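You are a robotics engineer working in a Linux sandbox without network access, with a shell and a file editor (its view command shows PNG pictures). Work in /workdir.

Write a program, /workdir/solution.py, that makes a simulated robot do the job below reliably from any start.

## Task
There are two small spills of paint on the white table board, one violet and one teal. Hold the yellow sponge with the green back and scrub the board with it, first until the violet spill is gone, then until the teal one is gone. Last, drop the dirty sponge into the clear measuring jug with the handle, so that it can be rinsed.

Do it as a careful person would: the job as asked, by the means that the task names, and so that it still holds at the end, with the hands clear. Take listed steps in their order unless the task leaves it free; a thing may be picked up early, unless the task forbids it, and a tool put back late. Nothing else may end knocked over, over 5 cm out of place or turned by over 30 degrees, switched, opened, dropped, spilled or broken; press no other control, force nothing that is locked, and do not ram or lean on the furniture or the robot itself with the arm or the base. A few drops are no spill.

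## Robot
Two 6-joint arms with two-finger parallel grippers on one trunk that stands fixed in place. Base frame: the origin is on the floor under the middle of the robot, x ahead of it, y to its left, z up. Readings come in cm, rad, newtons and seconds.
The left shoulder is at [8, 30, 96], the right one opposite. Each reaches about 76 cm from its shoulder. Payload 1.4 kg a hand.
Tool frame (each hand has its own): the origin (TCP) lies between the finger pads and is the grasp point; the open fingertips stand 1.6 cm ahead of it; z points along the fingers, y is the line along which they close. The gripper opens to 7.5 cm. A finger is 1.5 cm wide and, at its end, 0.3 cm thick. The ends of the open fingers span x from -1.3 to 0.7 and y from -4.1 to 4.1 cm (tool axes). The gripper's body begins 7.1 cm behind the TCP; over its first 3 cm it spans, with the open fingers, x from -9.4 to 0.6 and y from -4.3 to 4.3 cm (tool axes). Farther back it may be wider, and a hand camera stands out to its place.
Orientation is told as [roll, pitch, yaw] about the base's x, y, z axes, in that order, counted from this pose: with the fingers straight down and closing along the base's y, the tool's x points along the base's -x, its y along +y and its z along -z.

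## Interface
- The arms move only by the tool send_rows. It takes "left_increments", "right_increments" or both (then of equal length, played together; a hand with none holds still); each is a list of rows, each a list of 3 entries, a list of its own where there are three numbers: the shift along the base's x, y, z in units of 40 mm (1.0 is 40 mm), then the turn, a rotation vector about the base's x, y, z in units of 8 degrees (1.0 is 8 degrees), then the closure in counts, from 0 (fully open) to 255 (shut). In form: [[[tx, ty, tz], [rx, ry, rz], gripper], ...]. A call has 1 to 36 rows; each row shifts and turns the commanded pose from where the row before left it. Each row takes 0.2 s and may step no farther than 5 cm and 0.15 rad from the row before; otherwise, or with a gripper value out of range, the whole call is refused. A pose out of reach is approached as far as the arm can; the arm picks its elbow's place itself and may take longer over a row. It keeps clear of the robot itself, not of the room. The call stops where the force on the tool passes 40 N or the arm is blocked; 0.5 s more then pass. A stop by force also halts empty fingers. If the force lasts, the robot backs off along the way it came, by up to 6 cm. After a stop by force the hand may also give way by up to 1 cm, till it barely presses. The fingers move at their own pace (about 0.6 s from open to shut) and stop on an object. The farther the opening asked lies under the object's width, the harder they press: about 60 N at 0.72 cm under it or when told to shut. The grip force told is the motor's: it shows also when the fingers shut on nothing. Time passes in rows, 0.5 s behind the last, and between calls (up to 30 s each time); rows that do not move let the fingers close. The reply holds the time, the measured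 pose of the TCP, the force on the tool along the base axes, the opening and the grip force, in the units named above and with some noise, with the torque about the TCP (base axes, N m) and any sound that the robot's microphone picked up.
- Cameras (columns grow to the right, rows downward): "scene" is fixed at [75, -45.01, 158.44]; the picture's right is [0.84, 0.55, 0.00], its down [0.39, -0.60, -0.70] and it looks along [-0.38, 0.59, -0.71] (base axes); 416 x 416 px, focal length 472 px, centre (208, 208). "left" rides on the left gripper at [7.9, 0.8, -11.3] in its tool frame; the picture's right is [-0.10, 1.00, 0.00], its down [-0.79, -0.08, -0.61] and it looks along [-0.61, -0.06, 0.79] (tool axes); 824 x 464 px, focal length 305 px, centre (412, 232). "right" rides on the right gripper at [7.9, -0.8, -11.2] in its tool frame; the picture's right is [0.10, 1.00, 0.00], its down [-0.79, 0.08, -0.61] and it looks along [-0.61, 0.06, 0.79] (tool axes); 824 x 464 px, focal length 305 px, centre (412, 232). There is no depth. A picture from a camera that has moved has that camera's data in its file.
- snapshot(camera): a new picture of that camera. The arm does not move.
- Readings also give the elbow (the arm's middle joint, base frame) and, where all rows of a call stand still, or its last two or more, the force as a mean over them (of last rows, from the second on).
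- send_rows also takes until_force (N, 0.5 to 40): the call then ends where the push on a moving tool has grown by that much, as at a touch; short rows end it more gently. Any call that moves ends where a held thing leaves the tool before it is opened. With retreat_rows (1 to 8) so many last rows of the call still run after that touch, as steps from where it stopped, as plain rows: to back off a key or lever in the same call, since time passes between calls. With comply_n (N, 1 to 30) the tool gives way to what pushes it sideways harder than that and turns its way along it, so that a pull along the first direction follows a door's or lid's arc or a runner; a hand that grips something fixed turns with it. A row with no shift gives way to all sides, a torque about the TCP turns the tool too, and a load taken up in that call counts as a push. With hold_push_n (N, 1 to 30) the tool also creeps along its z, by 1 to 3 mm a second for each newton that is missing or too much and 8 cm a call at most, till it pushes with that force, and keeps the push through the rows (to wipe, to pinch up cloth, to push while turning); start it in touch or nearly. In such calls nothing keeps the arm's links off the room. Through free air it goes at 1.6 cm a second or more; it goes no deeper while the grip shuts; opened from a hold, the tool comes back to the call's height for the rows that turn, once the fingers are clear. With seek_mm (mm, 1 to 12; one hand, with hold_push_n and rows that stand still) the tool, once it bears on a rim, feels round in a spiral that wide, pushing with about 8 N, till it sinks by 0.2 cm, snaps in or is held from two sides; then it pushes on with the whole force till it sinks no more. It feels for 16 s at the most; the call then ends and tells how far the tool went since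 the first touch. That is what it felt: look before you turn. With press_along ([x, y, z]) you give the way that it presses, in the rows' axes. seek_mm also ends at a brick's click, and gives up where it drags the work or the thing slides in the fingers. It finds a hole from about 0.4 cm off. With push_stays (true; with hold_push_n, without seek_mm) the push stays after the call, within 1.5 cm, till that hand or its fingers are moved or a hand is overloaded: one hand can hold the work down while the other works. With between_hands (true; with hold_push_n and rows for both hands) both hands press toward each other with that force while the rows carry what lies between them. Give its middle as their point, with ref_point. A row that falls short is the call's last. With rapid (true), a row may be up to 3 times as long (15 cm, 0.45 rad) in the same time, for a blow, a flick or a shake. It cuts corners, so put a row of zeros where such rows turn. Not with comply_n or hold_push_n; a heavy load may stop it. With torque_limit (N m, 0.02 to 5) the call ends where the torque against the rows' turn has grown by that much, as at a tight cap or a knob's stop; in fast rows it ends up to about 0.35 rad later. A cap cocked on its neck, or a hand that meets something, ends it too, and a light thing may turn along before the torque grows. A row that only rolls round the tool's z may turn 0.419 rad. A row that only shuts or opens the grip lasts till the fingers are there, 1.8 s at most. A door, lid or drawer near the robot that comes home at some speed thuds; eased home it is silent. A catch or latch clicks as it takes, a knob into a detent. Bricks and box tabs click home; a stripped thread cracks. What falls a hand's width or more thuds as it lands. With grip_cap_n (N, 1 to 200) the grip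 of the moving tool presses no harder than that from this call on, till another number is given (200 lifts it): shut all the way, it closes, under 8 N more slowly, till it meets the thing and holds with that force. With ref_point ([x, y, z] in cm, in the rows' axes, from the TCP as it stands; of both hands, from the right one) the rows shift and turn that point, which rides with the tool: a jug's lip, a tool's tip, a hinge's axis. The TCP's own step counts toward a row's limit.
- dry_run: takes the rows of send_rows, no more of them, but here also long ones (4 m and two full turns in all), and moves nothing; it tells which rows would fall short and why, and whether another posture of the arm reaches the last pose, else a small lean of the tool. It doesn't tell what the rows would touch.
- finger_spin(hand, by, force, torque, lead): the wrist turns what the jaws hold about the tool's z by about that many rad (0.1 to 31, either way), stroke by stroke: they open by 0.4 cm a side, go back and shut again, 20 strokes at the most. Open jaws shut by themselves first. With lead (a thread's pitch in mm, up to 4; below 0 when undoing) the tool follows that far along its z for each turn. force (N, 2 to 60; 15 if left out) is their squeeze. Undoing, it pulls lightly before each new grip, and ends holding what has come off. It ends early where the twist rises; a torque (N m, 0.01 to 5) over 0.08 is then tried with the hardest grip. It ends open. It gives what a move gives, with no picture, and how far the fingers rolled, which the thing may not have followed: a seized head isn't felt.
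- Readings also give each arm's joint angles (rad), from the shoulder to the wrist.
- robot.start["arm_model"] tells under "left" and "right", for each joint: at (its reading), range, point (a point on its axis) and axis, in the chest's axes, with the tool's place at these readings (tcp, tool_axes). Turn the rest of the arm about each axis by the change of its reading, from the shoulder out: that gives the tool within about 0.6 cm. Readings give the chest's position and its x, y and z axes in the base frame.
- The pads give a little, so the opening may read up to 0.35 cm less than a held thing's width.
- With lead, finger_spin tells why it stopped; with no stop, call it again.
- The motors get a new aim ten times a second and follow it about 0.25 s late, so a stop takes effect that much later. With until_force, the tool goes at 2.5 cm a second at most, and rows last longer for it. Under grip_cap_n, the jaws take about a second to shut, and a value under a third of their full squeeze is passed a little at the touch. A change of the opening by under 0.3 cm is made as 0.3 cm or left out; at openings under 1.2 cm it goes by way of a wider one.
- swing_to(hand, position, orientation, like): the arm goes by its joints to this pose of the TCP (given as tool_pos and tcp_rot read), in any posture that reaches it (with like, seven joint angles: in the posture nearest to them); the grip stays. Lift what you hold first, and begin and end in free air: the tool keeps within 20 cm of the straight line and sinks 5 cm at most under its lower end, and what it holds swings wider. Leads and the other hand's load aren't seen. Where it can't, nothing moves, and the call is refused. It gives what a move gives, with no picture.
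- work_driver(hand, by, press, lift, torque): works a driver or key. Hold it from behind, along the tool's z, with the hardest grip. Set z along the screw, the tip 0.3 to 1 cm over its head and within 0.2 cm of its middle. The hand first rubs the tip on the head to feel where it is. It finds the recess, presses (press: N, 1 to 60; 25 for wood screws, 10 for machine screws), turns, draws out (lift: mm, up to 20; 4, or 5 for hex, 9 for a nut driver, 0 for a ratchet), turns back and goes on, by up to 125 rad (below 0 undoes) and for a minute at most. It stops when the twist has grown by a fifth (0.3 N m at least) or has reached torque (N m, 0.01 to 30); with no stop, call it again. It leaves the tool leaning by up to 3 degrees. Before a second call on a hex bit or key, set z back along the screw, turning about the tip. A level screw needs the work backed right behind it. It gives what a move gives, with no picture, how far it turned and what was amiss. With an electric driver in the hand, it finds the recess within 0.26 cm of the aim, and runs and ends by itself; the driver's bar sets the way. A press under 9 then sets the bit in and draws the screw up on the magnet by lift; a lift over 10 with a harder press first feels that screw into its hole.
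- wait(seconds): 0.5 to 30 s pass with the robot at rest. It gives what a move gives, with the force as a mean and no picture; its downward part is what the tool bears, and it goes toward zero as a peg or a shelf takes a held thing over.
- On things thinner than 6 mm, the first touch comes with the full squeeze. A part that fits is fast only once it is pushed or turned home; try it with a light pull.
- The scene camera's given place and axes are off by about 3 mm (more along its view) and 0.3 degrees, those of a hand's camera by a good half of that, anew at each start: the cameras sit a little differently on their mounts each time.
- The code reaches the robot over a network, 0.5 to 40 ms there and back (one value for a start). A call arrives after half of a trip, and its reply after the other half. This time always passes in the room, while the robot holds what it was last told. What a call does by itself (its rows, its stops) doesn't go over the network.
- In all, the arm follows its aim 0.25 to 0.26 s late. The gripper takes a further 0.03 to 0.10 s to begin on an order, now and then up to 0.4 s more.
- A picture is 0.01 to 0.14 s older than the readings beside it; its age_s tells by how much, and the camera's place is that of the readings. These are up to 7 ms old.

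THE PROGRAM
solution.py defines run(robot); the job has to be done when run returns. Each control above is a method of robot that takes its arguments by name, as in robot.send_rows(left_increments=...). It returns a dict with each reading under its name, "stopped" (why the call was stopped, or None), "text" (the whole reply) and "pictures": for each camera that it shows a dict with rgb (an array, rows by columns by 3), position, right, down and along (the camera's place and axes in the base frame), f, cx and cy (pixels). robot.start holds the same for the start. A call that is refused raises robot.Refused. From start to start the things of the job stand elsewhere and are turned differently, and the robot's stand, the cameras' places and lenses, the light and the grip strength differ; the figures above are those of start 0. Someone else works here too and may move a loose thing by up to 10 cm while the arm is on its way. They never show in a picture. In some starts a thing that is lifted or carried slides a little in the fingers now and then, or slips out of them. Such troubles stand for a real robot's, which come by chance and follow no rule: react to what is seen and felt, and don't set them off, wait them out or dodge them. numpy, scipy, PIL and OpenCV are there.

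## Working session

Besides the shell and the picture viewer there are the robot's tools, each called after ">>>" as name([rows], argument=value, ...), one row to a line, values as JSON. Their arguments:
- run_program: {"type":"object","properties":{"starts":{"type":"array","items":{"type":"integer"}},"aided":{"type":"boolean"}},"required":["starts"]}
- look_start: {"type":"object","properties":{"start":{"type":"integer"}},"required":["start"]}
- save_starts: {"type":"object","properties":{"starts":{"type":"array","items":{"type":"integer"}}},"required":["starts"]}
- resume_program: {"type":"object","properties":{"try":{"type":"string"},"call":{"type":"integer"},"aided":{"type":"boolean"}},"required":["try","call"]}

Start 0 reads:
t: 0.0
left_tool_pos: [39.84, 29.77, 88.6]
left_tcp_rot: [-0.007, -0.009, -0.01]
left_force: [0.3, 0.3, -0.4]
left_torque: [0.0, 0.0, -0.02]
left_opening: 7.5
left_finger_force: 0.0
left_joint angles: [0.005, 0.463, 0.0, 1.627, 1.044, 1.564, -0.007]
left_elbow: [19.81, 29.88, 119.59]
right_tool_pos: [39.84, -29.9, 88.46]
right_tcp_rot: [0.007, -0.007, 0.005]
right_force: [0.2, 0.7, -0.6]
right_torque: [-0.01, -0.02, -0.01]
right_opening: 7.5
right_finger_force: 0.1
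right_joint angles: [0.0, 0.466, 0.0, 1.628, 1.04, 1.564, -0.005]
right_elbow: [19.91, -30.0, 119.58]
chest position: [0.0, 0.01, 96.03]
chest axes: [[1.0, 0.0, 0.0], [0.0, 1.0, 0.0], [0.0, 0.0, 1.0]]
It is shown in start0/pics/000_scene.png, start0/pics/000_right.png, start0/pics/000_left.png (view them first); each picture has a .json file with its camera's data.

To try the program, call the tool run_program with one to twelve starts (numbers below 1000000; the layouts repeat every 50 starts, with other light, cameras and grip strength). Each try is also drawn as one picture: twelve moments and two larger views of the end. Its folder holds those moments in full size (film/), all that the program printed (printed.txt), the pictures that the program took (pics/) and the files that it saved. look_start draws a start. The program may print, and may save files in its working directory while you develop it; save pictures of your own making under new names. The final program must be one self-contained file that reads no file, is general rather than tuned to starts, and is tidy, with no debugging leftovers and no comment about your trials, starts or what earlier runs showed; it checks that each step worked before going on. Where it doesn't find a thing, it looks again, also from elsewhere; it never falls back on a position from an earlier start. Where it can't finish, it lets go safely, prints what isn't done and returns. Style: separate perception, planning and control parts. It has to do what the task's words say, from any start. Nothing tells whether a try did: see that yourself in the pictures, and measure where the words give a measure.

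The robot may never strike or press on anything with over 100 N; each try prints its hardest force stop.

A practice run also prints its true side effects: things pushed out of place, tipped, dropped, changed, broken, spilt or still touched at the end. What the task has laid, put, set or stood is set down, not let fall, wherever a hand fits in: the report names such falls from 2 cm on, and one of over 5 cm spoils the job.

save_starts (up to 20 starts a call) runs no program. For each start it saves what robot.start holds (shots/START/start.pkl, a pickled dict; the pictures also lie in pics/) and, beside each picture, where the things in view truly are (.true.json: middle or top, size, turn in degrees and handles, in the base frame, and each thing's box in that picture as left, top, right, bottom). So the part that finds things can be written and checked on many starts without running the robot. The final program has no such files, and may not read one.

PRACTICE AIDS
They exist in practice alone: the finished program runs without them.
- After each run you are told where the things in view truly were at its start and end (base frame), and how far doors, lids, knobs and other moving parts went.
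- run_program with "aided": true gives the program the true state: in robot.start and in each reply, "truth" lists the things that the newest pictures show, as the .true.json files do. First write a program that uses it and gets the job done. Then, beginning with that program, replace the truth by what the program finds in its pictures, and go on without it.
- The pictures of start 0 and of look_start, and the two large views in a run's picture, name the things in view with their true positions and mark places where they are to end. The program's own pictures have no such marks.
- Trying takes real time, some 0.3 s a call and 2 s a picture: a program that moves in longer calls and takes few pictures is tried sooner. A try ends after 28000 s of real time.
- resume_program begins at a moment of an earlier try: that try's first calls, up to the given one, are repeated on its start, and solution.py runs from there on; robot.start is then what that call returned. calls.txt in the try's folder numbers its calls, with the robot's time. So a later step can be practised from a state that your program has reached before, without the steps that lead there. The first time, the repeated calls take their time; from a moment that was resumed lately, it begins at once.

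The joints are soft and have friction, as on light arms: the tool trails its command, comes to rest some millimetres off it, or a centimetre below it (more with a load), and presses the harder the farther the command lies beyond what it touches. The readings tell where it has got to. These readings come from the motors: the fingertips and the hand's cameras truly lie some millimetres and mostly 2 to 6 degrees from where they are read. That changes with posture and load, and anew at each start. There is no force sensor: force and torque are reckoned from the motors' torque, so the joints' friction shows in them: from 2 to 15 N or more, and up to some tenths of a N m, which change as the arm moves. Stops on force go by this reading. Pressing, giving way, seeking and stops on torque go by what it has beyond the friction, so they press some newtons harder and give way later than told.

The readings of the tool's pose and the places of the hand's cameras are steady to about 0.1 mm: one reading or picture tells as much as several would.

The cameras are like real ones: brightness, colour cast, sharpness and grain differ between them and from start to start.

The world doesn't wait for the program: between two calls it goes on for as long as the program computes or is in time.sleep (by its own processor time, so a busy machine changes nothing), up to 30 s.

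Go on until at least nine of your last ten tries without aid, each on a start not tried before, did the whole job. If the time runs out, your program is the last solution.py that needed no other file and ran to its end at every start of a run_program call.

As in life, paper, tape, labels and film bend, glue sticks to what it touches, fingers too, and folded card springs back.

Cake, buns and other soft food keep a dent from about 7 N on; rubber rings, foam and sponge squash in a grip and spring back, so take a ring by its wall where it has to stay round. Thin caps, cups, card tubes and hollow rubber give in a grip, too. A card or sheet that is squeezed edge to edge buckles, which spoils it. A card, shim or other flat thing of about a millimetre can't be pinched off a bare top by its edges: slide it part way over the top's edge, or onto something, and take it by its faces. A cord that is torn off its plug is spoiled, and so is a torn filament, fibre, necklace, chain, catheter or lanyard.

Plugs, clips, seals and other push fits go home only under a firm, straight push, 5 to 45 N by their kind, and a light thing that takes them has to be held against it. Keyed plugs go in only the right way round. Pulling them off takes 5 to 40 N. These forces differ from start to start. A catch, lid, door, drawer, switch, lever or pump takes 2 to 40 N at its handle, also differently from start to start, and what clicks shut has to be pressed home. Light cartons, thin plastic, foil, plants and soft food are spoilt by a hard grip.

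```bash
cd /workdir; ls -laR . | head -50; cat start0/pics/*.json; nproc; python3 -c "import cv2, scipy, numpy; print(cv2.__version__, scipy.__version__, numpy.__version__)"
```

```text
.:
total 16
drwxr-xr-x  4 agent agent 4096 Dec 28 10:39 .
drwxr-xr-x 22 root  root  4096 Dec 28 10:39 ..
drwxr-xr-x  2 agent agent 4096 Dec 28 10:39 pics
drwxr-xr-x  3 agent agent 4096 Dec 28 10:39 start0

./pics:
total 8
drwxr-xr-x 2 agent agent 4096 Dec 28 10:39 .
drwxr-xr-x 4 agent agent 4096 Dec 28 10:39 ..

./start0:
total 12
drwxr-xr-x 3 agent agent 4096 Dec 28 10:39 .
drwxr-xr-x 4 agent agent 4096 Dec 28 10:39 ..
drwxr-xr-x 2 agent agent 4096 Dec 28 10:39 pics

./start0/pics:
total 1156
drwxr-xr-x 2 agent agent   4096 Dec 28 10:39 .
drwxr-xr-x 3 agent agent   4096 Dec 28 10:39 ..
-rw-r--r-- 1 agent agent    194 Jan  1  1970 000_left.json
-rw-r--r-- 1 agent agent 399279 Jan  1  1970 000_left.png
-rw-r--r-- 1 agent agent    194 Jan  1  1970 000_right.json
-rw-r--r-- 1 agent agent 459468 Jan  1  1970 000_right.png
-rw-r--r-- 1 agent agent    195 Jan  1  1970 000_scene.json
-rw-r--r-- 1 agent agent 298275 Jan  1  1970 000_scene.png
{"position": [31.79, 30.79, 99.82], "right": [0.1087, 0.994, -0.0059], "down": [0.7811, -0.0818, 0.619], "along": [0.6148, -0.072, -0.7854], "f": 305.1, "cx": 412.0, "cy": 232.0, "age_s": 0.038}{"position": [31.94, -30.78, 99.73], "right": [-0.102, 0.9948, 0.0052], "down": [0.7824, 0.077, 0.6179], "along": [0.6143, 0.0672, -0.7862], "f": 305.1, "cx": 412.0, "cy": 232.0, "age_s": 0.037}{"position": [75.0, -45.01, 158.44], "right": [0.8364, 0.5481, 0.0], "down": [0.3916, -0.5977, -0.6995], "along": [-0.3834, 0.5851, -0.7146], "f": 472.5, "cx": 208.0, "cy": 208.0, "age_s": 0.073}2
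4.12.0 1.16.1 2.3.5
```

View /workdir/start0/pics/000_scene.png

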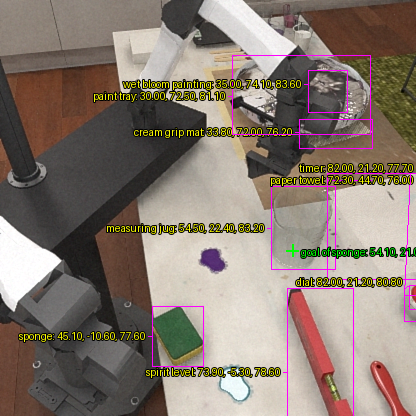

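View /workdir/start0/pics/000_right.png

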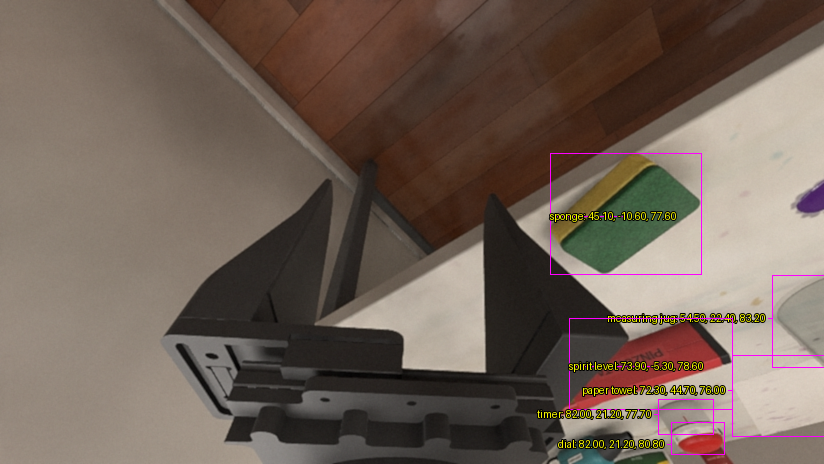

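View /workdir/start0/pics/000_left.png

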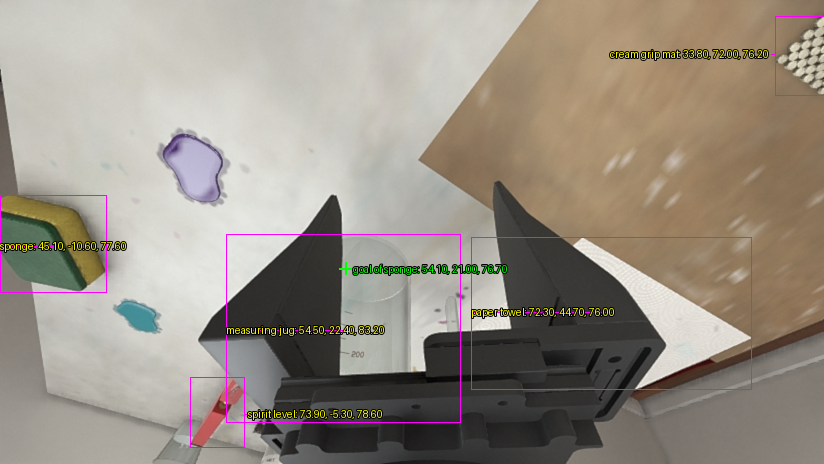

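>>> save_starts(starts=[0,1,2,3,4,5,6,7,8,9,10,11,12,13,14,15,16,17,18,19])

```text
shots/0: start.pkl, pics/000_scene.true.json, pics/000_right.true.json, pics/000_left.true.json
shots/1: start.pkl, pics/000_scene.true.json, pics/000_right.true.json, pics/000_left.true.json
shots/2: start.pkl, pics/000_scene.true.json, pics/000_right.true.json, pics/000_left.true.json
shots/3: start.pkl, pics/000_scene.true.json, pics/000_right.true.json, pics/000_left.true.json
shots/4: start.pkl, pics/000_scene.true.json, pics/000_right.true.json, pics/000_left.true.json
shots/5: start.pkl, pics/000_scene.true.json, pics/000_right.true.json, pics/000_left.true.json
shots/6: start.pkl, pics/000_scene.true.json, pics/000_right.true.json, pics/000_left.true.json
shots/7: start.pkl, pics/000_scene.true.json, pics/000_right.true.json, pics/000_left.true.json
shots/8: start.pkl, pics/000_scene.true.json, pics/000_right.true.json, pics/000_left.true.json
shots/9: start.pkl, pics/000_scene.true.json, pics/000_right.true.json, pics/000_left.true.json
shots/10: start.pkl, pics/000_scene.true.json, pics/000_right.true.json, pics/000_left.true.json
shots/11: start.pkl, pics/000_scene.true.json, pics/000_right.true.json, pics/000_left.true.json
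shots/12: start.pkl, pics/000_scene.true.json, pics/000_right.true.json, pics/000_left.true.json
shots/13: start.pkl, pics/000_scene.true.json, pics/000_right.true.json, pics/000_left.true.json
shots/14: start.pkl, pics/000_scene.true.json, pics/000_right.true.json, pics/000_left.true.json
shots/15: start.pkl, pics/000_scene.true.json, pics/000_right.true.json, pics/000_left.true.json
shots/16: start.pkl, pics/000_scene.true.json, pics/000_right.true.json, pics/000_left.true.json
shots/17: start.pkl, pics/000_scene.true.json, pics/000_right.true.json, pics/000_left.true.json
shots/18: start.pkl, pics/000_scene.true.json, pics/000_right.true.json, pics/000_left.true.json
shots/19: start.pkl, pics/000_scene.true.json, pics/000_right.true.json, pics/000_left.true.json
```

```bash
cd /workdir; ls -la shots/0 shots/0/pics; cat shots/0/pics/000_scene.true.json; echo; python3 -c "
import pickle
d=pickle.load(open('shots/0/start.pkl','rb'))
for k,v in d.items():
    if k=='pictures':
        for c,p in v.items(): print(c,{a:(b.shape if a=='rgb' else b) for a,b in p.items()})
    else: print(repr(k),repr(v))
"
```

```text
shots/0:
total 2764
drwxr-xr-x  3 agent agent    4096 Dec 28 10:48 .
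drwxr-xr-x 22 agent agent    4096 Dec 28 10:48 ..
drwxr-xr-x  2 agent agent    4096 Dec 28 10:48 pics
-rw-r--r--  1 agent agent 2817780 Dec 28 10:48 start.pkl

shots/0/pics:
total 1192
drwxr-xr-x 2 agent agent   4096 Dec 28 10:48 .
drwxr-xr-x 3 agent agent   4096 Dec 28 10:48 ..
-rw-r--r-- 1 agent agent    194 Jan  1  1970 000_left.json
-rw-r--r-- 1 agent agent 413261 Jan  1  1970 000_left.png
-rw-r--r-- 1 agent agent   1677 Jan  1  1970 000_left.true.json
-rw-r--r-- 1 agent agent    194 Jan  1  1970 000_right.json
-rw-r--r-- 1 agent agent 474689 Jan  1  1970 000_right.png
-rw-r--r-- 1 agent agent   1710 Jan  1  1970 000_right.true.json
-rw-r--r-- 1 agent agent    195 Jan  1  1970 000_scene.json
-rw-r--r-- 1 agent agent 295810 Jan  1  1970 000_scene.png
-rw-r--r-- 1 agent agent   1795 Jan  1  1970 000_scene.true.json
{"time_s": 0.0, "things": [{"name": "sponge", "centre": [45.1, -10.6, 77.6], "corners": [[50.5, -9.9, 76.3], [42.4, -6.0, 77.7], [39.8, -11.4, 76.3], [47.8, -15.3, 76.3]], "top_z": 79.2, "box": [152, 306, 203, 366]}, {"name": "measuring jug", "centre": [54.5, 22.4, 83.2], "size": [17.3, 12.0, 14.5], "yaw": 75.0, "tilt": 0, "foot_top_z": [76.0, 90.5], "handles": [[56.6, 30.2, 84.0]], "box": [271, 186, 335, 269]}, {"name": "paper towel", "centre": [72.3, 44.7, 76.0], "corners": [[92.0, 46.2, 76.0], [70.8, 64.3, 76.1], [52.6, 43.1, 76.1], [73.9, 25.0, 76.0]], "top_z": 76.1, "own_corners": [[52.6, 43.1, 76.1], [73.9, 25.0, 76.0], [92.0, 46.2, 76.0], [70.8, 64.3, 76.1]], "lies_open": 1.0, "box": [327, 173, 416, 279]}, {"name": "spirit level", "centre": [73.9, -5.3, 78.6], "size": [40.0, 2.2, 5.2], "yaw": -45.0, "tilt": 0, "foot_top_z": [76.0, 81.2], "box": [287, 288, 353, 416]}, {"name": "dial", "centre": [82.0, 21.2, 80.8], "moves": "turns", "axis": [0.0, 0.0, -1.0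], "pivot": [82.0, 21.2, 79.9], "now": 0.0, "shut_open": [0.0, 355.0], "box": [409, 285, 416, 309]}, {"name": "timer", "centre": [82.0, 21.2, 77.7], "size": [6.2, 6.2, 3.4], "yaw": -45.0, "tilt": 0, "foot_top_z": [76.0, 79.4], "box": [404, 295, 416, 321]}, {"name": "cream grip mat", "centre": [33.8, 72.0, 76.2], "size": [31.0, 25.0, 0.3], "yaw": -35.0, "tilt": 0, "foot_top_z": [76.0, 76.3], "box": [299, 119, 372, 148]}, {"name": "paint tray", "centre": [30.0, 72.5, 81.1], "handles": [[16.3, 58.5, 83.7]], "moves": "turns", "axis": [0.0, 0.0, 1.0], "pivot": [29.9, 72.2, 79.5], "now": 0.0, "shut_open": [0.0, 360.0], "box": [232, 55, 370, 134]}, {"name": "wet bloom painting", "centre": [35.0, 74.1, 83.6], "size": [15.5, 15.5, 4.0], "yaw": -70.0, "tilt": 0, "foot_top_z": [81.6, 85.6], "box": [308, 70, 347, 112]}]}
'stopped' None
'text' 't: 0.0\nleft_tool_pos: [39.84, 29.77, 88.6]\nleft_tcp_rot: [-0.007, -0.009, -0.01]\nleft_force: [0.3, 0.3, -0.4]\nleft_torque: [0.0, 0.0, -0.02]\nleft_opening: 7.5\nleft_finger_force: 0.0\nleft_joint angles: [0.005, 0.463, 0.0, 1.627, 1.044, 1.564, -0.007]\nleft_elbow: [19.81, 29.88, 119.59]\nright_tool_pos: [39.84, -29.9, 88.46]\nright_tcp_rot: [0.007, -0.007, 0.005]\nright_force: [0.2, 0.7, -0.6]\nright_torque: [-0.01, -0.02, -0.01]\nright_opening: 7.5\nright_finger_force: 0.1\nright_joint angles: [0.0, 0.466, 0.0, 1.628, 1.04, 1.564, -0.005]\nright_elbow: [19.91, -30.0, 119.58]\nchest position: [0.0, 0.01, 96.03]\nchest axes: [[1.0, 0.0, 0.0], [0.0, 1.0, 0.0], [0.0, 0.0, 1.0]]'
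't' 0.0
'left_tool_pos' [39.84, 29.77, 88.6]
'left_tcp_rot' [-0.007, -0.009, -0.01]
'left_force' [0.3, 0.3, -0.4]
'left_torque' [0.0, 0.0, -0.02]
'left_opening' 7.5
'left_finger_force' 0.0
'left_joint angles' [0.005, 0.463, 0.0, 1.627, 1.044, 1.564, -0.007]
'left_elbow' [19.81, 29.88, 119.59]
'right_tool_pos' [39.84, -29.9, 88.46]
'right_tcp_rot' [0.007, -0.007, 0.005]
'right_force' [0.2, 0.7, -0.6]
'right_torque' [-0.01, -0.02, -0.01]
'right_opening' 7.5
'right_finger_force' 0.1
'right_joint angles' [0.0, 0.466, 0.0, 1.628, 1.04, 1.564, -0.005]
'right_elbow' [19.91, -30.0, 119.58]
'chest position' [0.0, 0.01, 96.03]
'chest axes' [[1.0, 0.0, 0.0], [0.0, 1.0, 0.0], [0.0, 0.0, 1.0]]
scene {'position': array([ 75.  , -45.01, 158.44]), 'right': array([0.8364, 0.5481, 0.    ]), 'down': array([ 0.3916, -0.5977, -0.6995]), 'along': array([-0.3834,  0.5851, -0.7146]), 'f': 472.5, 'cx': 208.0, 'cy': 208.0, 'age_s': 0.073, 'rgb': (416, 416, 3)}
right {'position': array([ 31.94, -30.78,  99.73]), 'right': array([-0.102 ,  0.9948,  0.0052]), 'down': array([0.7824, 0.077 , 0.6179]), 'along': array([ 0.6143,  0.0672, -0.7862]), 'f': 305.1, 'cx': 412.0, 'cy': 232.0, 'age_s': 0.037, 'rgb': (464, 824, 3)}
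left {'position': array([31.79, 30.79, 99.82]), 'right': array([ 0.1087,  0.994 , -0.0059]), 'down': array([ 0.7811, -0.0818,  0.619 ]), 'along': array([ 0.6148, -0.072 , -0.7854]), 'f': 305.1, 'cx': 412.0, 'cy': 232.0, 'age_s': 0.038, 'rgb': (464, 824, 3)}
'arm_model' {'left': {'at': [0.00436, 0.46321, 0.0, 1.62647, 1.04388, 1.56451, -0.00628], 'range': [[-2.58309, 3.01942], [-1.53589, 2.05949], [0.0, 0.0], [0.03491, 3.05433], [-1.53589, 1.53589], [0.03491, 3.10669], [-2.05949, 2.05949]], 'point': [[6.0, 30.0, -4.09], [8.0, 29.99, 0.0], [8.0, 29.99, 0.0], [19.8, 29.94, 23.62], [44.05, 29.83, 16.68], [48.06, 29.82, 9.31], [44.13, 29.81, 5.75]], 'axis': [[0.0, 0.0, -1.0], [0.0044, 1.0, 0.0], [0.0, 0.0, 0.0], [0.0044, 1.0, 0.0], [0.0044, 1.0, 0.0], [1.0, -0.0044, 0.008], [-0.0079, 0.0063, 1.0]], 'slides': [False, False, False, False, False, False, False], 'tcp': [39.84, 29.78, -7.39], 'tool_axes': [[-0.9999, 0.0107, -0.008], [0.0108, 0.9999, -0.0062], [0.0079, -0.0063, -1.0]]}, 'right': {'at': [0.00052, 0.46583, 0.0, 1.62839, 1.04074, 1.56434, -0.00454], 'range': [[-2.58309, 3.01942], [-1.53589, 2.05949], [0.0, 0.0], [0.03491, 3.05433], [-1.53589, 1.53589], [0.03491, 3.10669], [-2.05949, 2.05949]], 'point': [[6.0, -30.0, -4.09], [8.0, -30.0, 0.0], [8.0, -30.0, 0.0], [19.86, -29.99, 23.59], [44.08, -29.98, 16.54], [48.08, -29.98, 9.16], [44.15, -29.95, 5.61]], 'axis': [[0.0, 0.0, 1.0], [-0.0006, 1.0, 0.0], [0.0, 0.0, 0.0], [-0.0006, 1.0, 0.0], [-0.0006, 1.0, 0.0], [-1.0, -0.0006, -0.0066], [0.0066, 0.0064, -1.0]], 'slides': [False, False, False, False, False, False, False], 'tcp': [39.84, -29.89, -7.52], 'tool_axes': [[-1.0, -0.0051, -0.0066], [-0.0051, 1.0, 0.0064], [0.0066, 0.0064, -1.0]]}}
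```

```bash
cd /workdir; mkdir -p tmp; cat > montage.py <<'E'
import pickle,sys,cv2,numpy as np
def load(s): return pickle.load(open(f'shots/{s}/start.pkl','rb'))
if __name__=='__main__':
    cam=sys.argv[1]; out=sys.argv[2]; cols=int(sys.argv[3]); ss=[int(a) for a in sys.argv[4:]]
    ims=[]
    for s in ss:
        im=load(s)['pictures'][cam]['rgb'][:,:,::-1].copy()
        cv2.putText(im,str(s),(5,25),0,0.9,(0,0,255),2)
        ims.append(im)
    while len(ims)%cols: ims.append(np.zeros_like(ims[0]))
    cv2.imwrite(out,np.vstack([np.hstack(ims[i:i+cols]) for i in range(0,len(ims),cols)]))
E
python3 montage.py scene tmp/a.png 4 0 1 2 3 4 5 6 7 8 9 10 11; python3 montage.py scene tmp/b.png 4 12 13 14 15 16 17 18 19
python3 - <<'E'
import json,pickle,numpy as np
for s in range(20):
    d=pickle.load(open(f'shots/{s}/start.pkl','rb'))
    th={}
    for c in ['scene','left','right']:
        for t in json.load(open(f'shots/{s}/pics/000_{c}.true.json'))['things']:
            th.setdefault(t['name'],t)
    p=d['pictures']['scene']
    print(s,'cam',p['position'],p['along'],p['f'],'L',d['left_tool_pos'],'R',d['right_tool_pos'],d['chest position'])
    for k in ['sponge','measuring jug']:
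        print('   ',{a:b for a,b in th.get(k,{}).items() if a!='box'})
    print('   ',[(k,v.get('centre')) for k,v in th.items() if k not in('sponge','measuring jug')])
E
```

```text
0 cam [ 75.   -45.01 158.44] [-0.3834  0.5851 -0.7146] 472.5 L [39.84, 29.77, 88.6] R [39.84, -29.9, 88.46] [0.0, 0.01, 96.03]
    {'name': 'sponge', 'centre': [45.1, -10.6, 77.6], 'corners': [[50.5, -9.9, 76.3], [42.4, -6.0, 77.7], [39.8, -11.4, 76.3], [47.8, -15.3, 76.3]], 'top_z': 79.2}
    {'name': 'measuring jug', 'centre': [54.5, 22.4, 83.2], 'size': [17.3, 12.0, 14.5], 'yaw': 75.0, 'tilt': 0, 'foot_top_z': [76.0, 90.5], 'handles': [[56.6, 30.2, 84.0]]}
    [('paper towel', [72.3, 44.7, 76.0]), ('spirit level', [73.9, -5.3, 78.6]), ('dial', [82.0, 21.2, 80.8]), ('timer', [82.0, 21.2, 77.7]), ('cream grip mat', [33.8, 72.0, 76.2]), ('paint tray', [30.0, 72.5, 81.1]), ('wet bloom painting', [35.0, 74.1, 83.6])]
1 cam [ 97.56  78.36 163.62] [-0.4458 -0.6709 -0.5926] 571.5 L [39.74, 30.11, 88.56] R [39.86, -29.92, 88.43] [-0.0, 0.02, 95.99]
    {'name': 'sponge', 'centre': [50.3, -13.9, 77.6], 'corners': [[52.0, -8.8, 76.3], [44.9, -14.2, 77.7], [48.5, -19.0, 76.3], [55.7, -13.6, 76.3]], 'top_z': 79.2}
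    {'name': 'measuring jug', 'centre': [58.0, 9.7, 83.2], 'size': [17.3, 12.0, 14.5], 'yaw': -44.0, 'tilt': 0, 'foot_top_z': [76.0, 90.5], 'handles': [[63.8, 4.1, 84.0]]}
    [('wet bloom painting', [35.0, 60.0, 83.6]), ('paint tray', [30.0, 58.4, 81.1]), ('cream grip mat', [33.8, 57.9, 76.2]), ('paper towel', [72.3, 30.5, 76.0]), ('spirit level', [73.9, -19.4, 78.6])]
2 cam [ 84.61 -35.07 155.47] [-0.5297  0.4627 -0.7109] 477.6 L [39.7, 30.34, 89.24] R [40.02, -29.76, 88.64] [0.02, 0.0, 95.99]
    {'name': 'sponge', 'centre': [41.6, -5.7, 77.6], 'corners': [[46.6, -3.7, 76.3], [41.7, -0.3, 76.3], [36.6, -7.6, 77.7], [41.5, -11.0, 76.3]], 'top_z': 79.2}
    {'name': 'measuring jug', 'centre': [51.4, 15.7, 83.2], 'size': [17.3, 12.0, 14.5], 'yaw': 127.0, 'tilt': 0, 'foot_top_z': [76.0, 90.5], 'handles': [[46.6, 22.1, 84.0]]}
    [('paper towel', [68.8, 41.1, 76.0]), ('spirit level', [70.4, -8.8, 78.6]), ('cream grip mat', [30.3, 68.5, 76.2]), ('wet bloom painting', [31.5, 70.6, 83.6]), ('dial', [78.5, 17.7, 80.8]), ('paint tray', [26.5, 69.0, 81.1]), ('timer', [78.5, 17.7, 77.7])]
3 cam [ 99.17   0.97 155.59] [-0.7337  0.052  -0.6775] 537.4 L [30.8, 29.78, 88.36] R [39.75, -29.74, 88.42] [0.0, -0.01, 96.01]
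    {'name': 'sponge', 'centre': [40.9, -9.7, 77.6], 'corners': [[40.6, -4.3, 77.7], [35.9, -7.9, 76.3], [41.3, -15.1, 76.3], [46.0, -11.5, 76.3]], 'top_z': 79.2}
    {'name': 'measuring jug', 'centre': [48.0, 21.5, 83.2], 'size': [17.3, 12.0, 14.5], 'yaw': -77.0, 'tilt': 0, 'foot_top_z': [76.0, 90.5], 'handles': [[49.8, 13.6, 84.0]]}
    [('spirit level', [70.4, -8.8, 78.6]), ('paint tray', [26.5, 69.0, 81.1]), ('cream grip mat', [30.3, 68.5, 76.2]), ('paper towel', [68.8, 41.1, 76.0])]
4 cam [ 72.01  36.4  162.21] [-0.3783 -0.413  -0.8284] 468.8 L [39.76, 29.95, 88.55] R [39.75, -29.95, 88.42] [0.0, 0.01, 96.0]
    {'name': 'sponge', 'centre': [47.6, -8.8, 77.6], 'corners': [[51.0, -4.7, 78.9], [45.1, -4.1, 76.3], [44.1, -13.0, 76.3], [50.1, -13.6, 76.3]], 'top_z': 79.2}
    {'name': 'measuring jug', 'centre': [47.2, 12.9, 83.2], 'size': [17.3, 12.0, 14.5], 'yaw': -118.0, 'tilt': 0, 'foot_top_z': [76.0, 90.5], 'handles': [[43.4, 5.8, 84.0]]}
    [('paper towel', [68.8, 34.0, 76.0]), ('spirit level', [70.4, -15.9, 78.6]), ('cream grip mat', [30.3, 61.4, 76.2]), ('paint tray', [26.5, 61.9, 81.1]), ('dial', [78.5, 10.6, 80.8]), ('timer', [78.5, 10.6, 77.7])]
5 cam [118.45  48.75 174.43] [-0.6272 -0.4039 -0.666 ] 571.5 L [39.77, 30.3, 88.48] R [39.7, -30.28, 88.41] [-0.0, 0.0, 96.0]
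    {'name': 'sponge', 'centre': [52.5, -8.6, 77.6], 'corners': [[57.9, -8.8, 76.3], [50.7, -3.5, 76.3], [47.2, -8.4, 76.3], [54.4, -13.6, 77.7]], 'top_z': 79.2}
    {'name': 'measuring jug', 'centre': [49.7, 18.5, 83.2], 'size': [17.3, 12.0, 14.5], 'yaw': 67.0, 'tilt': 0, 'foot_top_z': [76.0, 90.5], 'handles': [[52.8, 26.0, 84.0]]}
    [('paper towel', [72.3, 37.6, 76.0]), ('paint tray', [30.0, 65.5, 81.1]), ('cream grip mat', [33.8, 65.0, 76.2]), ('spirit level', [73.9, -12.4, 78.6])]
6 cam [ 28.43  47.2  160.8 ] [ 0.1191 -0.5489 -0.8274] 465.9 L [39.81, 30.11, 88.54] R [39.79, -29.94, 88.43] [0.01, -0.01, 96.0]
    {'name': 'sponge', 'centre': [49.4, -11.5, 77.6], 'corners': [[53.5, -8.0, 76.3], [47.7, -6.4, 77.7], [45.3, -15.0, 78.9], [51.1, -16.6, 76.3]], 'top_z': 79.2}
    {'name': 'measuring jug', 'centre': [53.3, 13.1, 83.2], 'size': [17.3, 12.0, 14.5], 'yaw': 38.0, 'tilt': 0, 'foot_top_z': [76.0, 90.5], 'handles': [[59.6, 18.1, 84.0]]}
    [('paper towel', [68.8, 34.0, 76.0]), ('cream grip mat', [30.3, 61.4, 76.2]), ('spirit level', [70.4, -15.9, 78.6]), ('paint tray', [26.5, 61.9, 81.1]), ('dial', [78.5, 10.6, 80.8]), ('timer', [78.5, 10.6, 77.7])]
7 cam [ 98.88  24.91 155.04] [-0.6136 -0.2997 -0.7305] 519.2 L [39.77, 30.19, 88.52] R [39.66, -30.0, 88.41] [0.0, -0.0, 95.99]
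    {'name': 'sponge', 'centre': [49.7, -16.2, 77.6], 'corners': [[49.5, -10.8, 78.9], [44.7, -14.3, 76.3], [49.9, -21.6, 76.3], [54.8, -18.1, 76.3]], 'top_z': 79.2}
    {'name': 'measuring jug', 'centre': [57.5, 14.7, 83.2], 'size': [17.3, 12.0, 14.5], 'yaw': 38.0, 'tilt': 0, 'foot_top_z': [76.0, 90.5], 'handles': [[63.9, 19.6, 84.0]]}
    [('paper towel', [75.8, 41.1, 76.0]), ('paint tray', [33.6, 69.0, 81.1]), ('cream grip mat', [37.3, 68.5, 76.2]), ('spirit level', [77.4, -8.8, 78.6])]
8 cam [ 92.35  18.03 161.65] [-0.5293 -0.2492 -0.811 ] 489.3 L [39.75, 29.96, 88.5] R [39.35, -30.09, 88.41] [0.0, -0.0, 95.98]
    {'name': 'sponge', 'centre': [49.4, -19.6, 77.6], 'corners': [[52.4, -15.1, 76.3], [44.2, -18.5, 77.7], [46.4, -24.1, 76.3], [54.7, -20.7, 76.3]], 'top_z': 79.2}
    {'name': 'measuring jug', 'centre': [57.2, 10.5, 83.2], 'size': [17.3, 12.0, 14.5], 'yaw': -58.0, 'tilt': 0, 'foot_top_z': [76.0, 90.5], 'handles': [[61.5, 3.7, 84.0]]}
    [('paint tray', [33.6, 61.9, 81.1]), ('cream grip mat', [37.3, 61.4, 76.2]), ('wet bloom painting', [38.5, 63.5, 83.6]), ('paper towel', [75.8, 34.0, 76.0]), ('spirit level', [77.4, -15.9, 78.6])]
9 cam [ 28.88 -45.49 162.89] [ 0.2435  0.5597 -0.7921] 376.4 L [39.92, 29.95, 88.59] R [39.71, -30.24, 88.46] [-0.0, -0.01, 96.01]
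    {'name': 'sponge', 'centre': [47.2, -10.3, 77.6], 'corners': [[52.5, -10.7, 76.3], [45.5, -5.1, 76.3], [41.8, -9.8, 76.3], [48.8, -15.4, 77.7]], 'top_z': 79.2}
    {'name': 'measuring jug', 'centre': [70.9, 15.6, 83.2], 'size': [17.3, 12.0, 14.5], 'yaw': 136.0, 'tilt': 0, 'foot_top_z': [76.0, 90.5], 'handles': [[65.1, 21.1, 84.0]]}
    [('paint tray', [37.1, 65.5, 81.1]), ('cream grip mat', [40.9, 65.0, 76.2]), ('wet bloom painting', [42.1, 67.0, 83.6]), ('paper towel', [79.4, 37.6, 76.0])]
10 cam [106.03  16.29 156.68] [-0.6833 -0.1419 -0.7162] 512.9 L [39.73, 29.73, 88.62] R [39.66, -30.06, 88.5] [-0.01, -0.01, 96.0]
    {'name': 'sponge', 'centre': [45.0, -10.1, 77.6], 'corners': [[47.5, -5.3, 76.3], [39.7, -9.7, 76.3], [42.6, -14.9, 78.9], [50.4, -10.5, 78.9]], 'top_z': 79.2}
    {'name': 'measuring jug', 'centre': [57.0, 21.9, 83.2], 'size': [17.3, 12.0, 14.5], 'yaw': 79.0, 'tilt': 0, 'foot_top_z': [76.0, 90.5], 'handles': [[58.5, 29.8, 84.0]]}
    [('paper towel', [72.3, 44.7, 76.0]), ('spirit level', [73.9, -5.3, 78.6]), ('dial', [82.0, 21.2, 80.8]), ('timer', [82.0, 21.2, 77.7]), ('cream grip mat', [33.8, 72.0, 76.2])]
11 cam [115.74  64.75 164.91] [-0.5827 -0.5446 -0.6032] 571.5 L [39.82, 30.39, 88.58] R [39.73, -29.99, 88.44] [0.01, -0.0, 96.0]
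    {'name': 'sponge', 'centre': [50.0, -12.4, 77.6], 'corners': [[55.2, -11.1, 76.3], [46.8, -8.0, 76.3], [44.7, -13.6, 76.3], [53.1, -16.8, 77.7]], 'top_z': 79.2}
    {'name': 'measuring jug', 'centre': [57.5, 16.4, 83.2], 'size': [17.3, 12.0, 14.5], 'yaw': 44.0, 'tilt': 0, 'foot_top_z': [76.0, 90.5], 'handles': [[63.3, 22.0, 84.0]]}
    [('paint tray', [37.1, 65.5, 81.1]), ('cream grip mat', [40.9, 65.0, 76.2]), ('paper towel', [79.4, 37.6, 76.0])]
12 cam [ 88.64  58.26 142.77] [-0.5324 -0.6109 -0.5859] 559.4 L [39.69, 29.91, 88.55] R [39.82, -30.06, 88.48] [-0.01, 0.02, 96.0]
    {'name': 'sponge', 'centre': [37.5, -3.5, 77.6], 'corners': [[38.8, 1.7, 76.3], [32.1, -4.3, 78.9], [36.1, -8.8, 78.9], [42.8, -2.8, 76.3]], 'top_z': 79.2}
    {'name': 'measuring jug', 'centre': [53.6, 24.1, 83.2], 'size': [17.3, 12.0, 14.5], 'yaw': 48.0, 'tilt': 0, 'foot_top_z': [76.0, 90.5], 'handles': [[58.9, 30.2, 84.0]]}
    [('paper towel', [72.3, 44.7, 76.0]), ('spirit level', [73.9, -5.3, 78.6]), ('dial', [82.0, 21.2, 80.8]), ('cream grip mat', [33.8, 72.0, 76.2]), ('timer', [82.0, 21.2, 77.7])]
13 cam [ 79.27 -40.75 157.83] [-0.454   0.5316 -0.715 ] 464.9 L [39.63, 29.96, 88.77] R [39.7, -30.27, 88.45] [-0.0, 0.02, 96.02]
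    {'name': 'sponge', 'centre': [45.6, -8.6, 77.6], 'corners': [[46.6, -3.3, 78.9], [41.1, -5.6, 76.3], [44.6, -13.9, 76.3], [50.1, -11.5, 77.7]], 'top_z': 79.2}
    {'name': 'measuring jug', 'centre': [50.3, 20.4, 83.2], 'size': [17.3, 12.0, 14.5], 'yaw': -136.0, 'tilt': 0, 'foot_top_z': [76.0, 90.5], 'handles': [[44.5, 14.9, 84.0]]}
    [('paper towel', [68.8, 41.1, 76.0]), ('spirit level', [70.4, -8.8, 78.6]), ('dial', [78.5, 17.7, 80.8]), ('cream grip mat', [30.3, 68.5, 76.2]), ('wet bloom painting', [31.5, 70.6, 83.6]), ('paint tray', [26.5, 69.0, 81.1]), ('timer', [78.5, 17.7, 77.7])]
14 cam [ 89.38  18.68 168.03] [-0.4627 -0.2074 -0.8619] 492.3 L [39.85, 30.05, 88.64] R [39.84, -30.24, 88.44] [-0.01, 0.02, 95.99]
    {'name': 'sponge', 'centre': [47.7, -3.7, 77.6], 'corners': [[51.4, 0.2, 76.3], [45.5, 1.3, 76.3], [43.9, -7.5, 77.7], [49.8, -8.6, 76.3]], 'top_z': 79.2}
    {'name': 'measuring jug', 'centre': [60.9, 16.0, 83.2], 'size': [17.3, 12.0, 14.5], 'yaw': 149.0, 'tilt': 0, 'foot_top_z': [76.0, 90.5], 'handles': [[54.0, 20.1, 84.0]]}
    [('paper towel', [68.8, 41.1, 76.0]), ('spirit level', [70.4, -8.8, 78.6]), ('dial', [78.5, 17.7, 80.8]), ('cream grip mat', [30.3, 68.5, 76.2]), ('timer', [78.5, 17.7, 77.7])]
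15 cam [121.    24.88 185.98] [-0.6257 -0.1866 -0.7574] 571.5 L [39.79, 30.24, 88.57] R [39.84, -30.11, 88.43] [0.01, 0.0, 96.0]
    {'name': 'sponge', 'centre': [46.8, -8.1, 77.6], 'corners': [[50.1, -3.8, 76.3], [41.6, -6.7, 77.7], [43.5, -12.3, 76.3], [52.0, -9.4, 76.3]], 'top_z': 79.2}
    {'name': 'measuring jug', 'centre': [55.5, 21.2, 83.2], 'size': [17.3, 12.0, 14.5], 'yaw': 127.0, 'tilt': 0, 'foot_top_z': [76.0, 90.5], 'handles': [[50.6, 27.6, 84.0]]}
    [('paper towel', [68.8, 41.1, 76.0]), ('spirit level', [70.4, -8.8, 78.6]), ('cream grip mat', [30.3, 68.5, 76.2]), ('dial', [78.5, 17.7, 80.8]), ('paint tray', [26.5, 69.0, 81.1]), ('timer', [78.5, 17.7, 77.7])]
16 cam [ 86.94   4.32 164.65] [-0.5928 -0.0219 -0.805 ] 531.3 L [39.79, 30.16, 88.45] R [39.55, -29.91, 88.42] [0.01, -0.02, 96.01]
    {'name': 'sponge', 'centre': [51.1, -2.8, 77.6], 'corners': [[51.6, 2.5, 76.3], [46.3, -0.3, 76.3], [50.5, -8.2, 77.7], [55.8, -5.4, 76.3]], 'top_z': 79.2}
    {'name': 'measuring jug', 'centre': [49.5, 17.5, 83.2], 'size': [17.3, 12.0, 14.5], 'yaw': -45.0, 'tilt': 0, 'foot_top_z': [76.0, 90.5], 'handles': [[55.2, 11.8, 84.0]]}
    [('paper towel', [68.8, 41.1, 76.0]), ('spirit level', [70.4, -8.8, 78.6]), ('cream grip mat', [30.3, 68.5, 76.2]), ('dial', [78.5, 17.7, 80.8]), ('paint tray', [26.5, 69.0, 81.1]), ('timer', [78.5, 17.7, 77.7])]
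17 cam [ 92.56  40.85 149.49] [-0.5405 -0.4767 -0.6933] 464.1 L [39.67, 30.01, 88.52] R [39.82, -30.05, 88.45] [0.02, 0.0, 96.0]
    {'name': 'sponge', 'centre': [47.5, -16.5, 77.6], 'corners': [[50.3, -11.9, 76.3], [44.3, -12.2, 77.7], [44.7, -21.2, 78.9], [50.7, -20.9, 76.3]], 'top_z': 79.2}
    {'name': 'measuring jug', 'centre': [58.3, 19.1, 83.2], 'size': [17.3, 12.0, 14.5], 'yaw': 138.0, 'tilt': 0, 'foot_top_z': [76.0, 90.5], 'handles': [[52.3, 24.5, 84.0]]}
    [('paint tray', [33.6, 61.9, 81.1]), ('cream grip mat', [37.3, 61.4, 76.2]), ('paper towel', [75.8, 34.0, 76.0]), ('spirit level', [77.4, -15.9, 78.6])]
18 cam [ 29.18 -45.84 162.55] [ 0.1842  0.5809 -0.7929] 383.0 L [39.73, 30.06, 88.66] R [39.74, -29.74, 88.43] [0.0, 0.0, 95.97]
    {'name': 'sponge', 'centre': [54.1, 0.9, 77.6], 'corners': [[56.4, 5.8, 76.3], [48.7, 1.2, 77.7], [51.8, -3.9, 76.3], [59.5, 0.6, 76.3]], 'top_z': 79.2}
    {'name': 'measuring jug', 'centre': [58.8, 20.0, 83.2], 'size': [17.3, 12.0, 14.5], 'yaw': 57.0, 'tilt': 0, 'foot_top_z': [76.0, 90.5], 'handles': [[63.1, 26.8, 84.0]]}
    [('paper towel', [75.8, 41.1, 76.0]), ('paint tray', [33.6, 69.0, 81.1]), ('cream grip mat', [37.3, 68.5, 76.2]), ('wet bloom painting', [38.5, 70.6, 83.6]), ('spirit level', [77.4, -8.8, 78.6])]
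19 cam [ 87.36 -42.55 153.51] [-0.4805  0.5442 -0.6877] 470.5 L [39.77, 30.03, 88.43] R [39.79, -30.32, 88.3] [0.0, 0.0, 96.01]
    {'name': 'sponge', 'centre': [46.5, -11.7, 77.6], 'corners': [[46.1, -6.4, 76.3], [41.4, -10.1, 76.3], [47.0, -17.1, 78.9], [51.7, -13.4, 76.3]], 'top_z': 79.2}
    {'name': 'measuring jug', 'centre': [62.9, 16.0, 83.2], 'size': [17.3, 12.0, 14.5], 'yaw': -40.0, 'tilt': 0, 'foot_top_z': [76.0, 90.5], 'handles': [[69.1, 10.9, 84.0]]}
    [('paper towel', [72.3, 37.6, 76.0]), ('paint tray', [30.0, 65.5, 81.1]), ('cream grip mat', [33.8, 65.0, 76.2]), ('wet bloom painting', [35.0, 67.0, 83.6]), ('spirit level', [73.9, -12.4, 78.6])]
```

View /workdir/tmp/a.png

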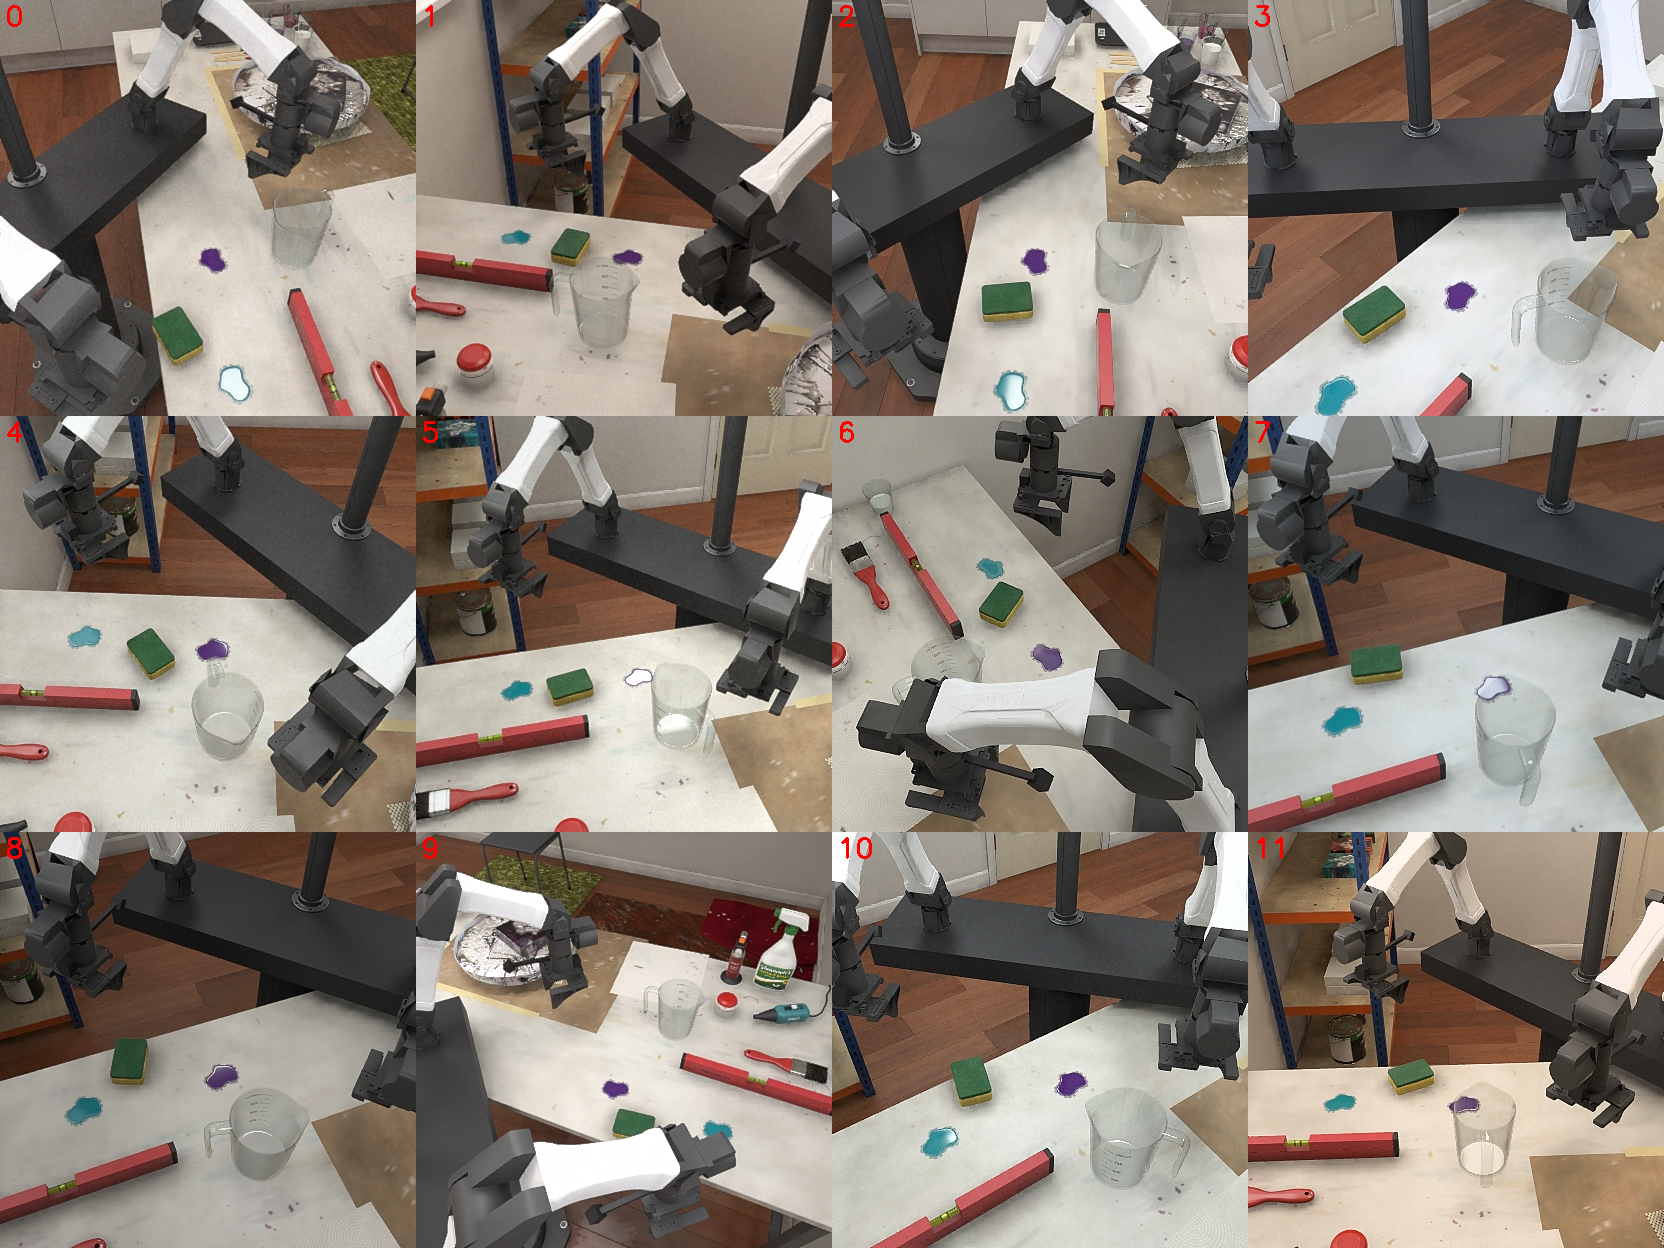

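View /workdir/tmp/b.png

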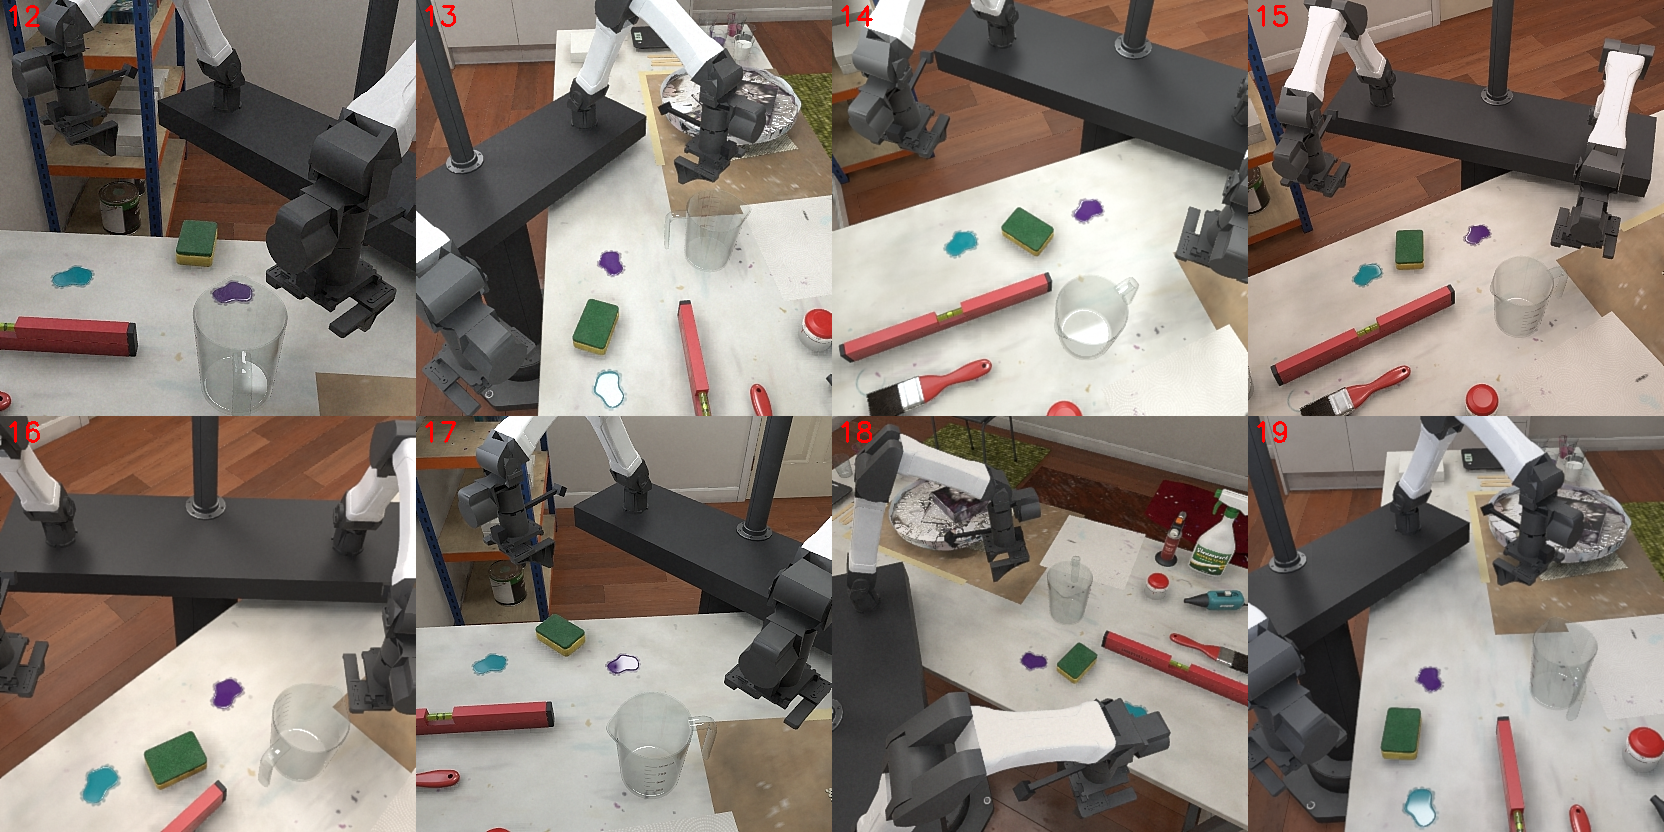

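```bash
cd /workdir; python3 montage.py left tmp/a.png 2 1 2 3 4 5 6;  python3 montage.py right tmp/b.png 2 1 2 3 4 5 9
```

```text
(no output)
```

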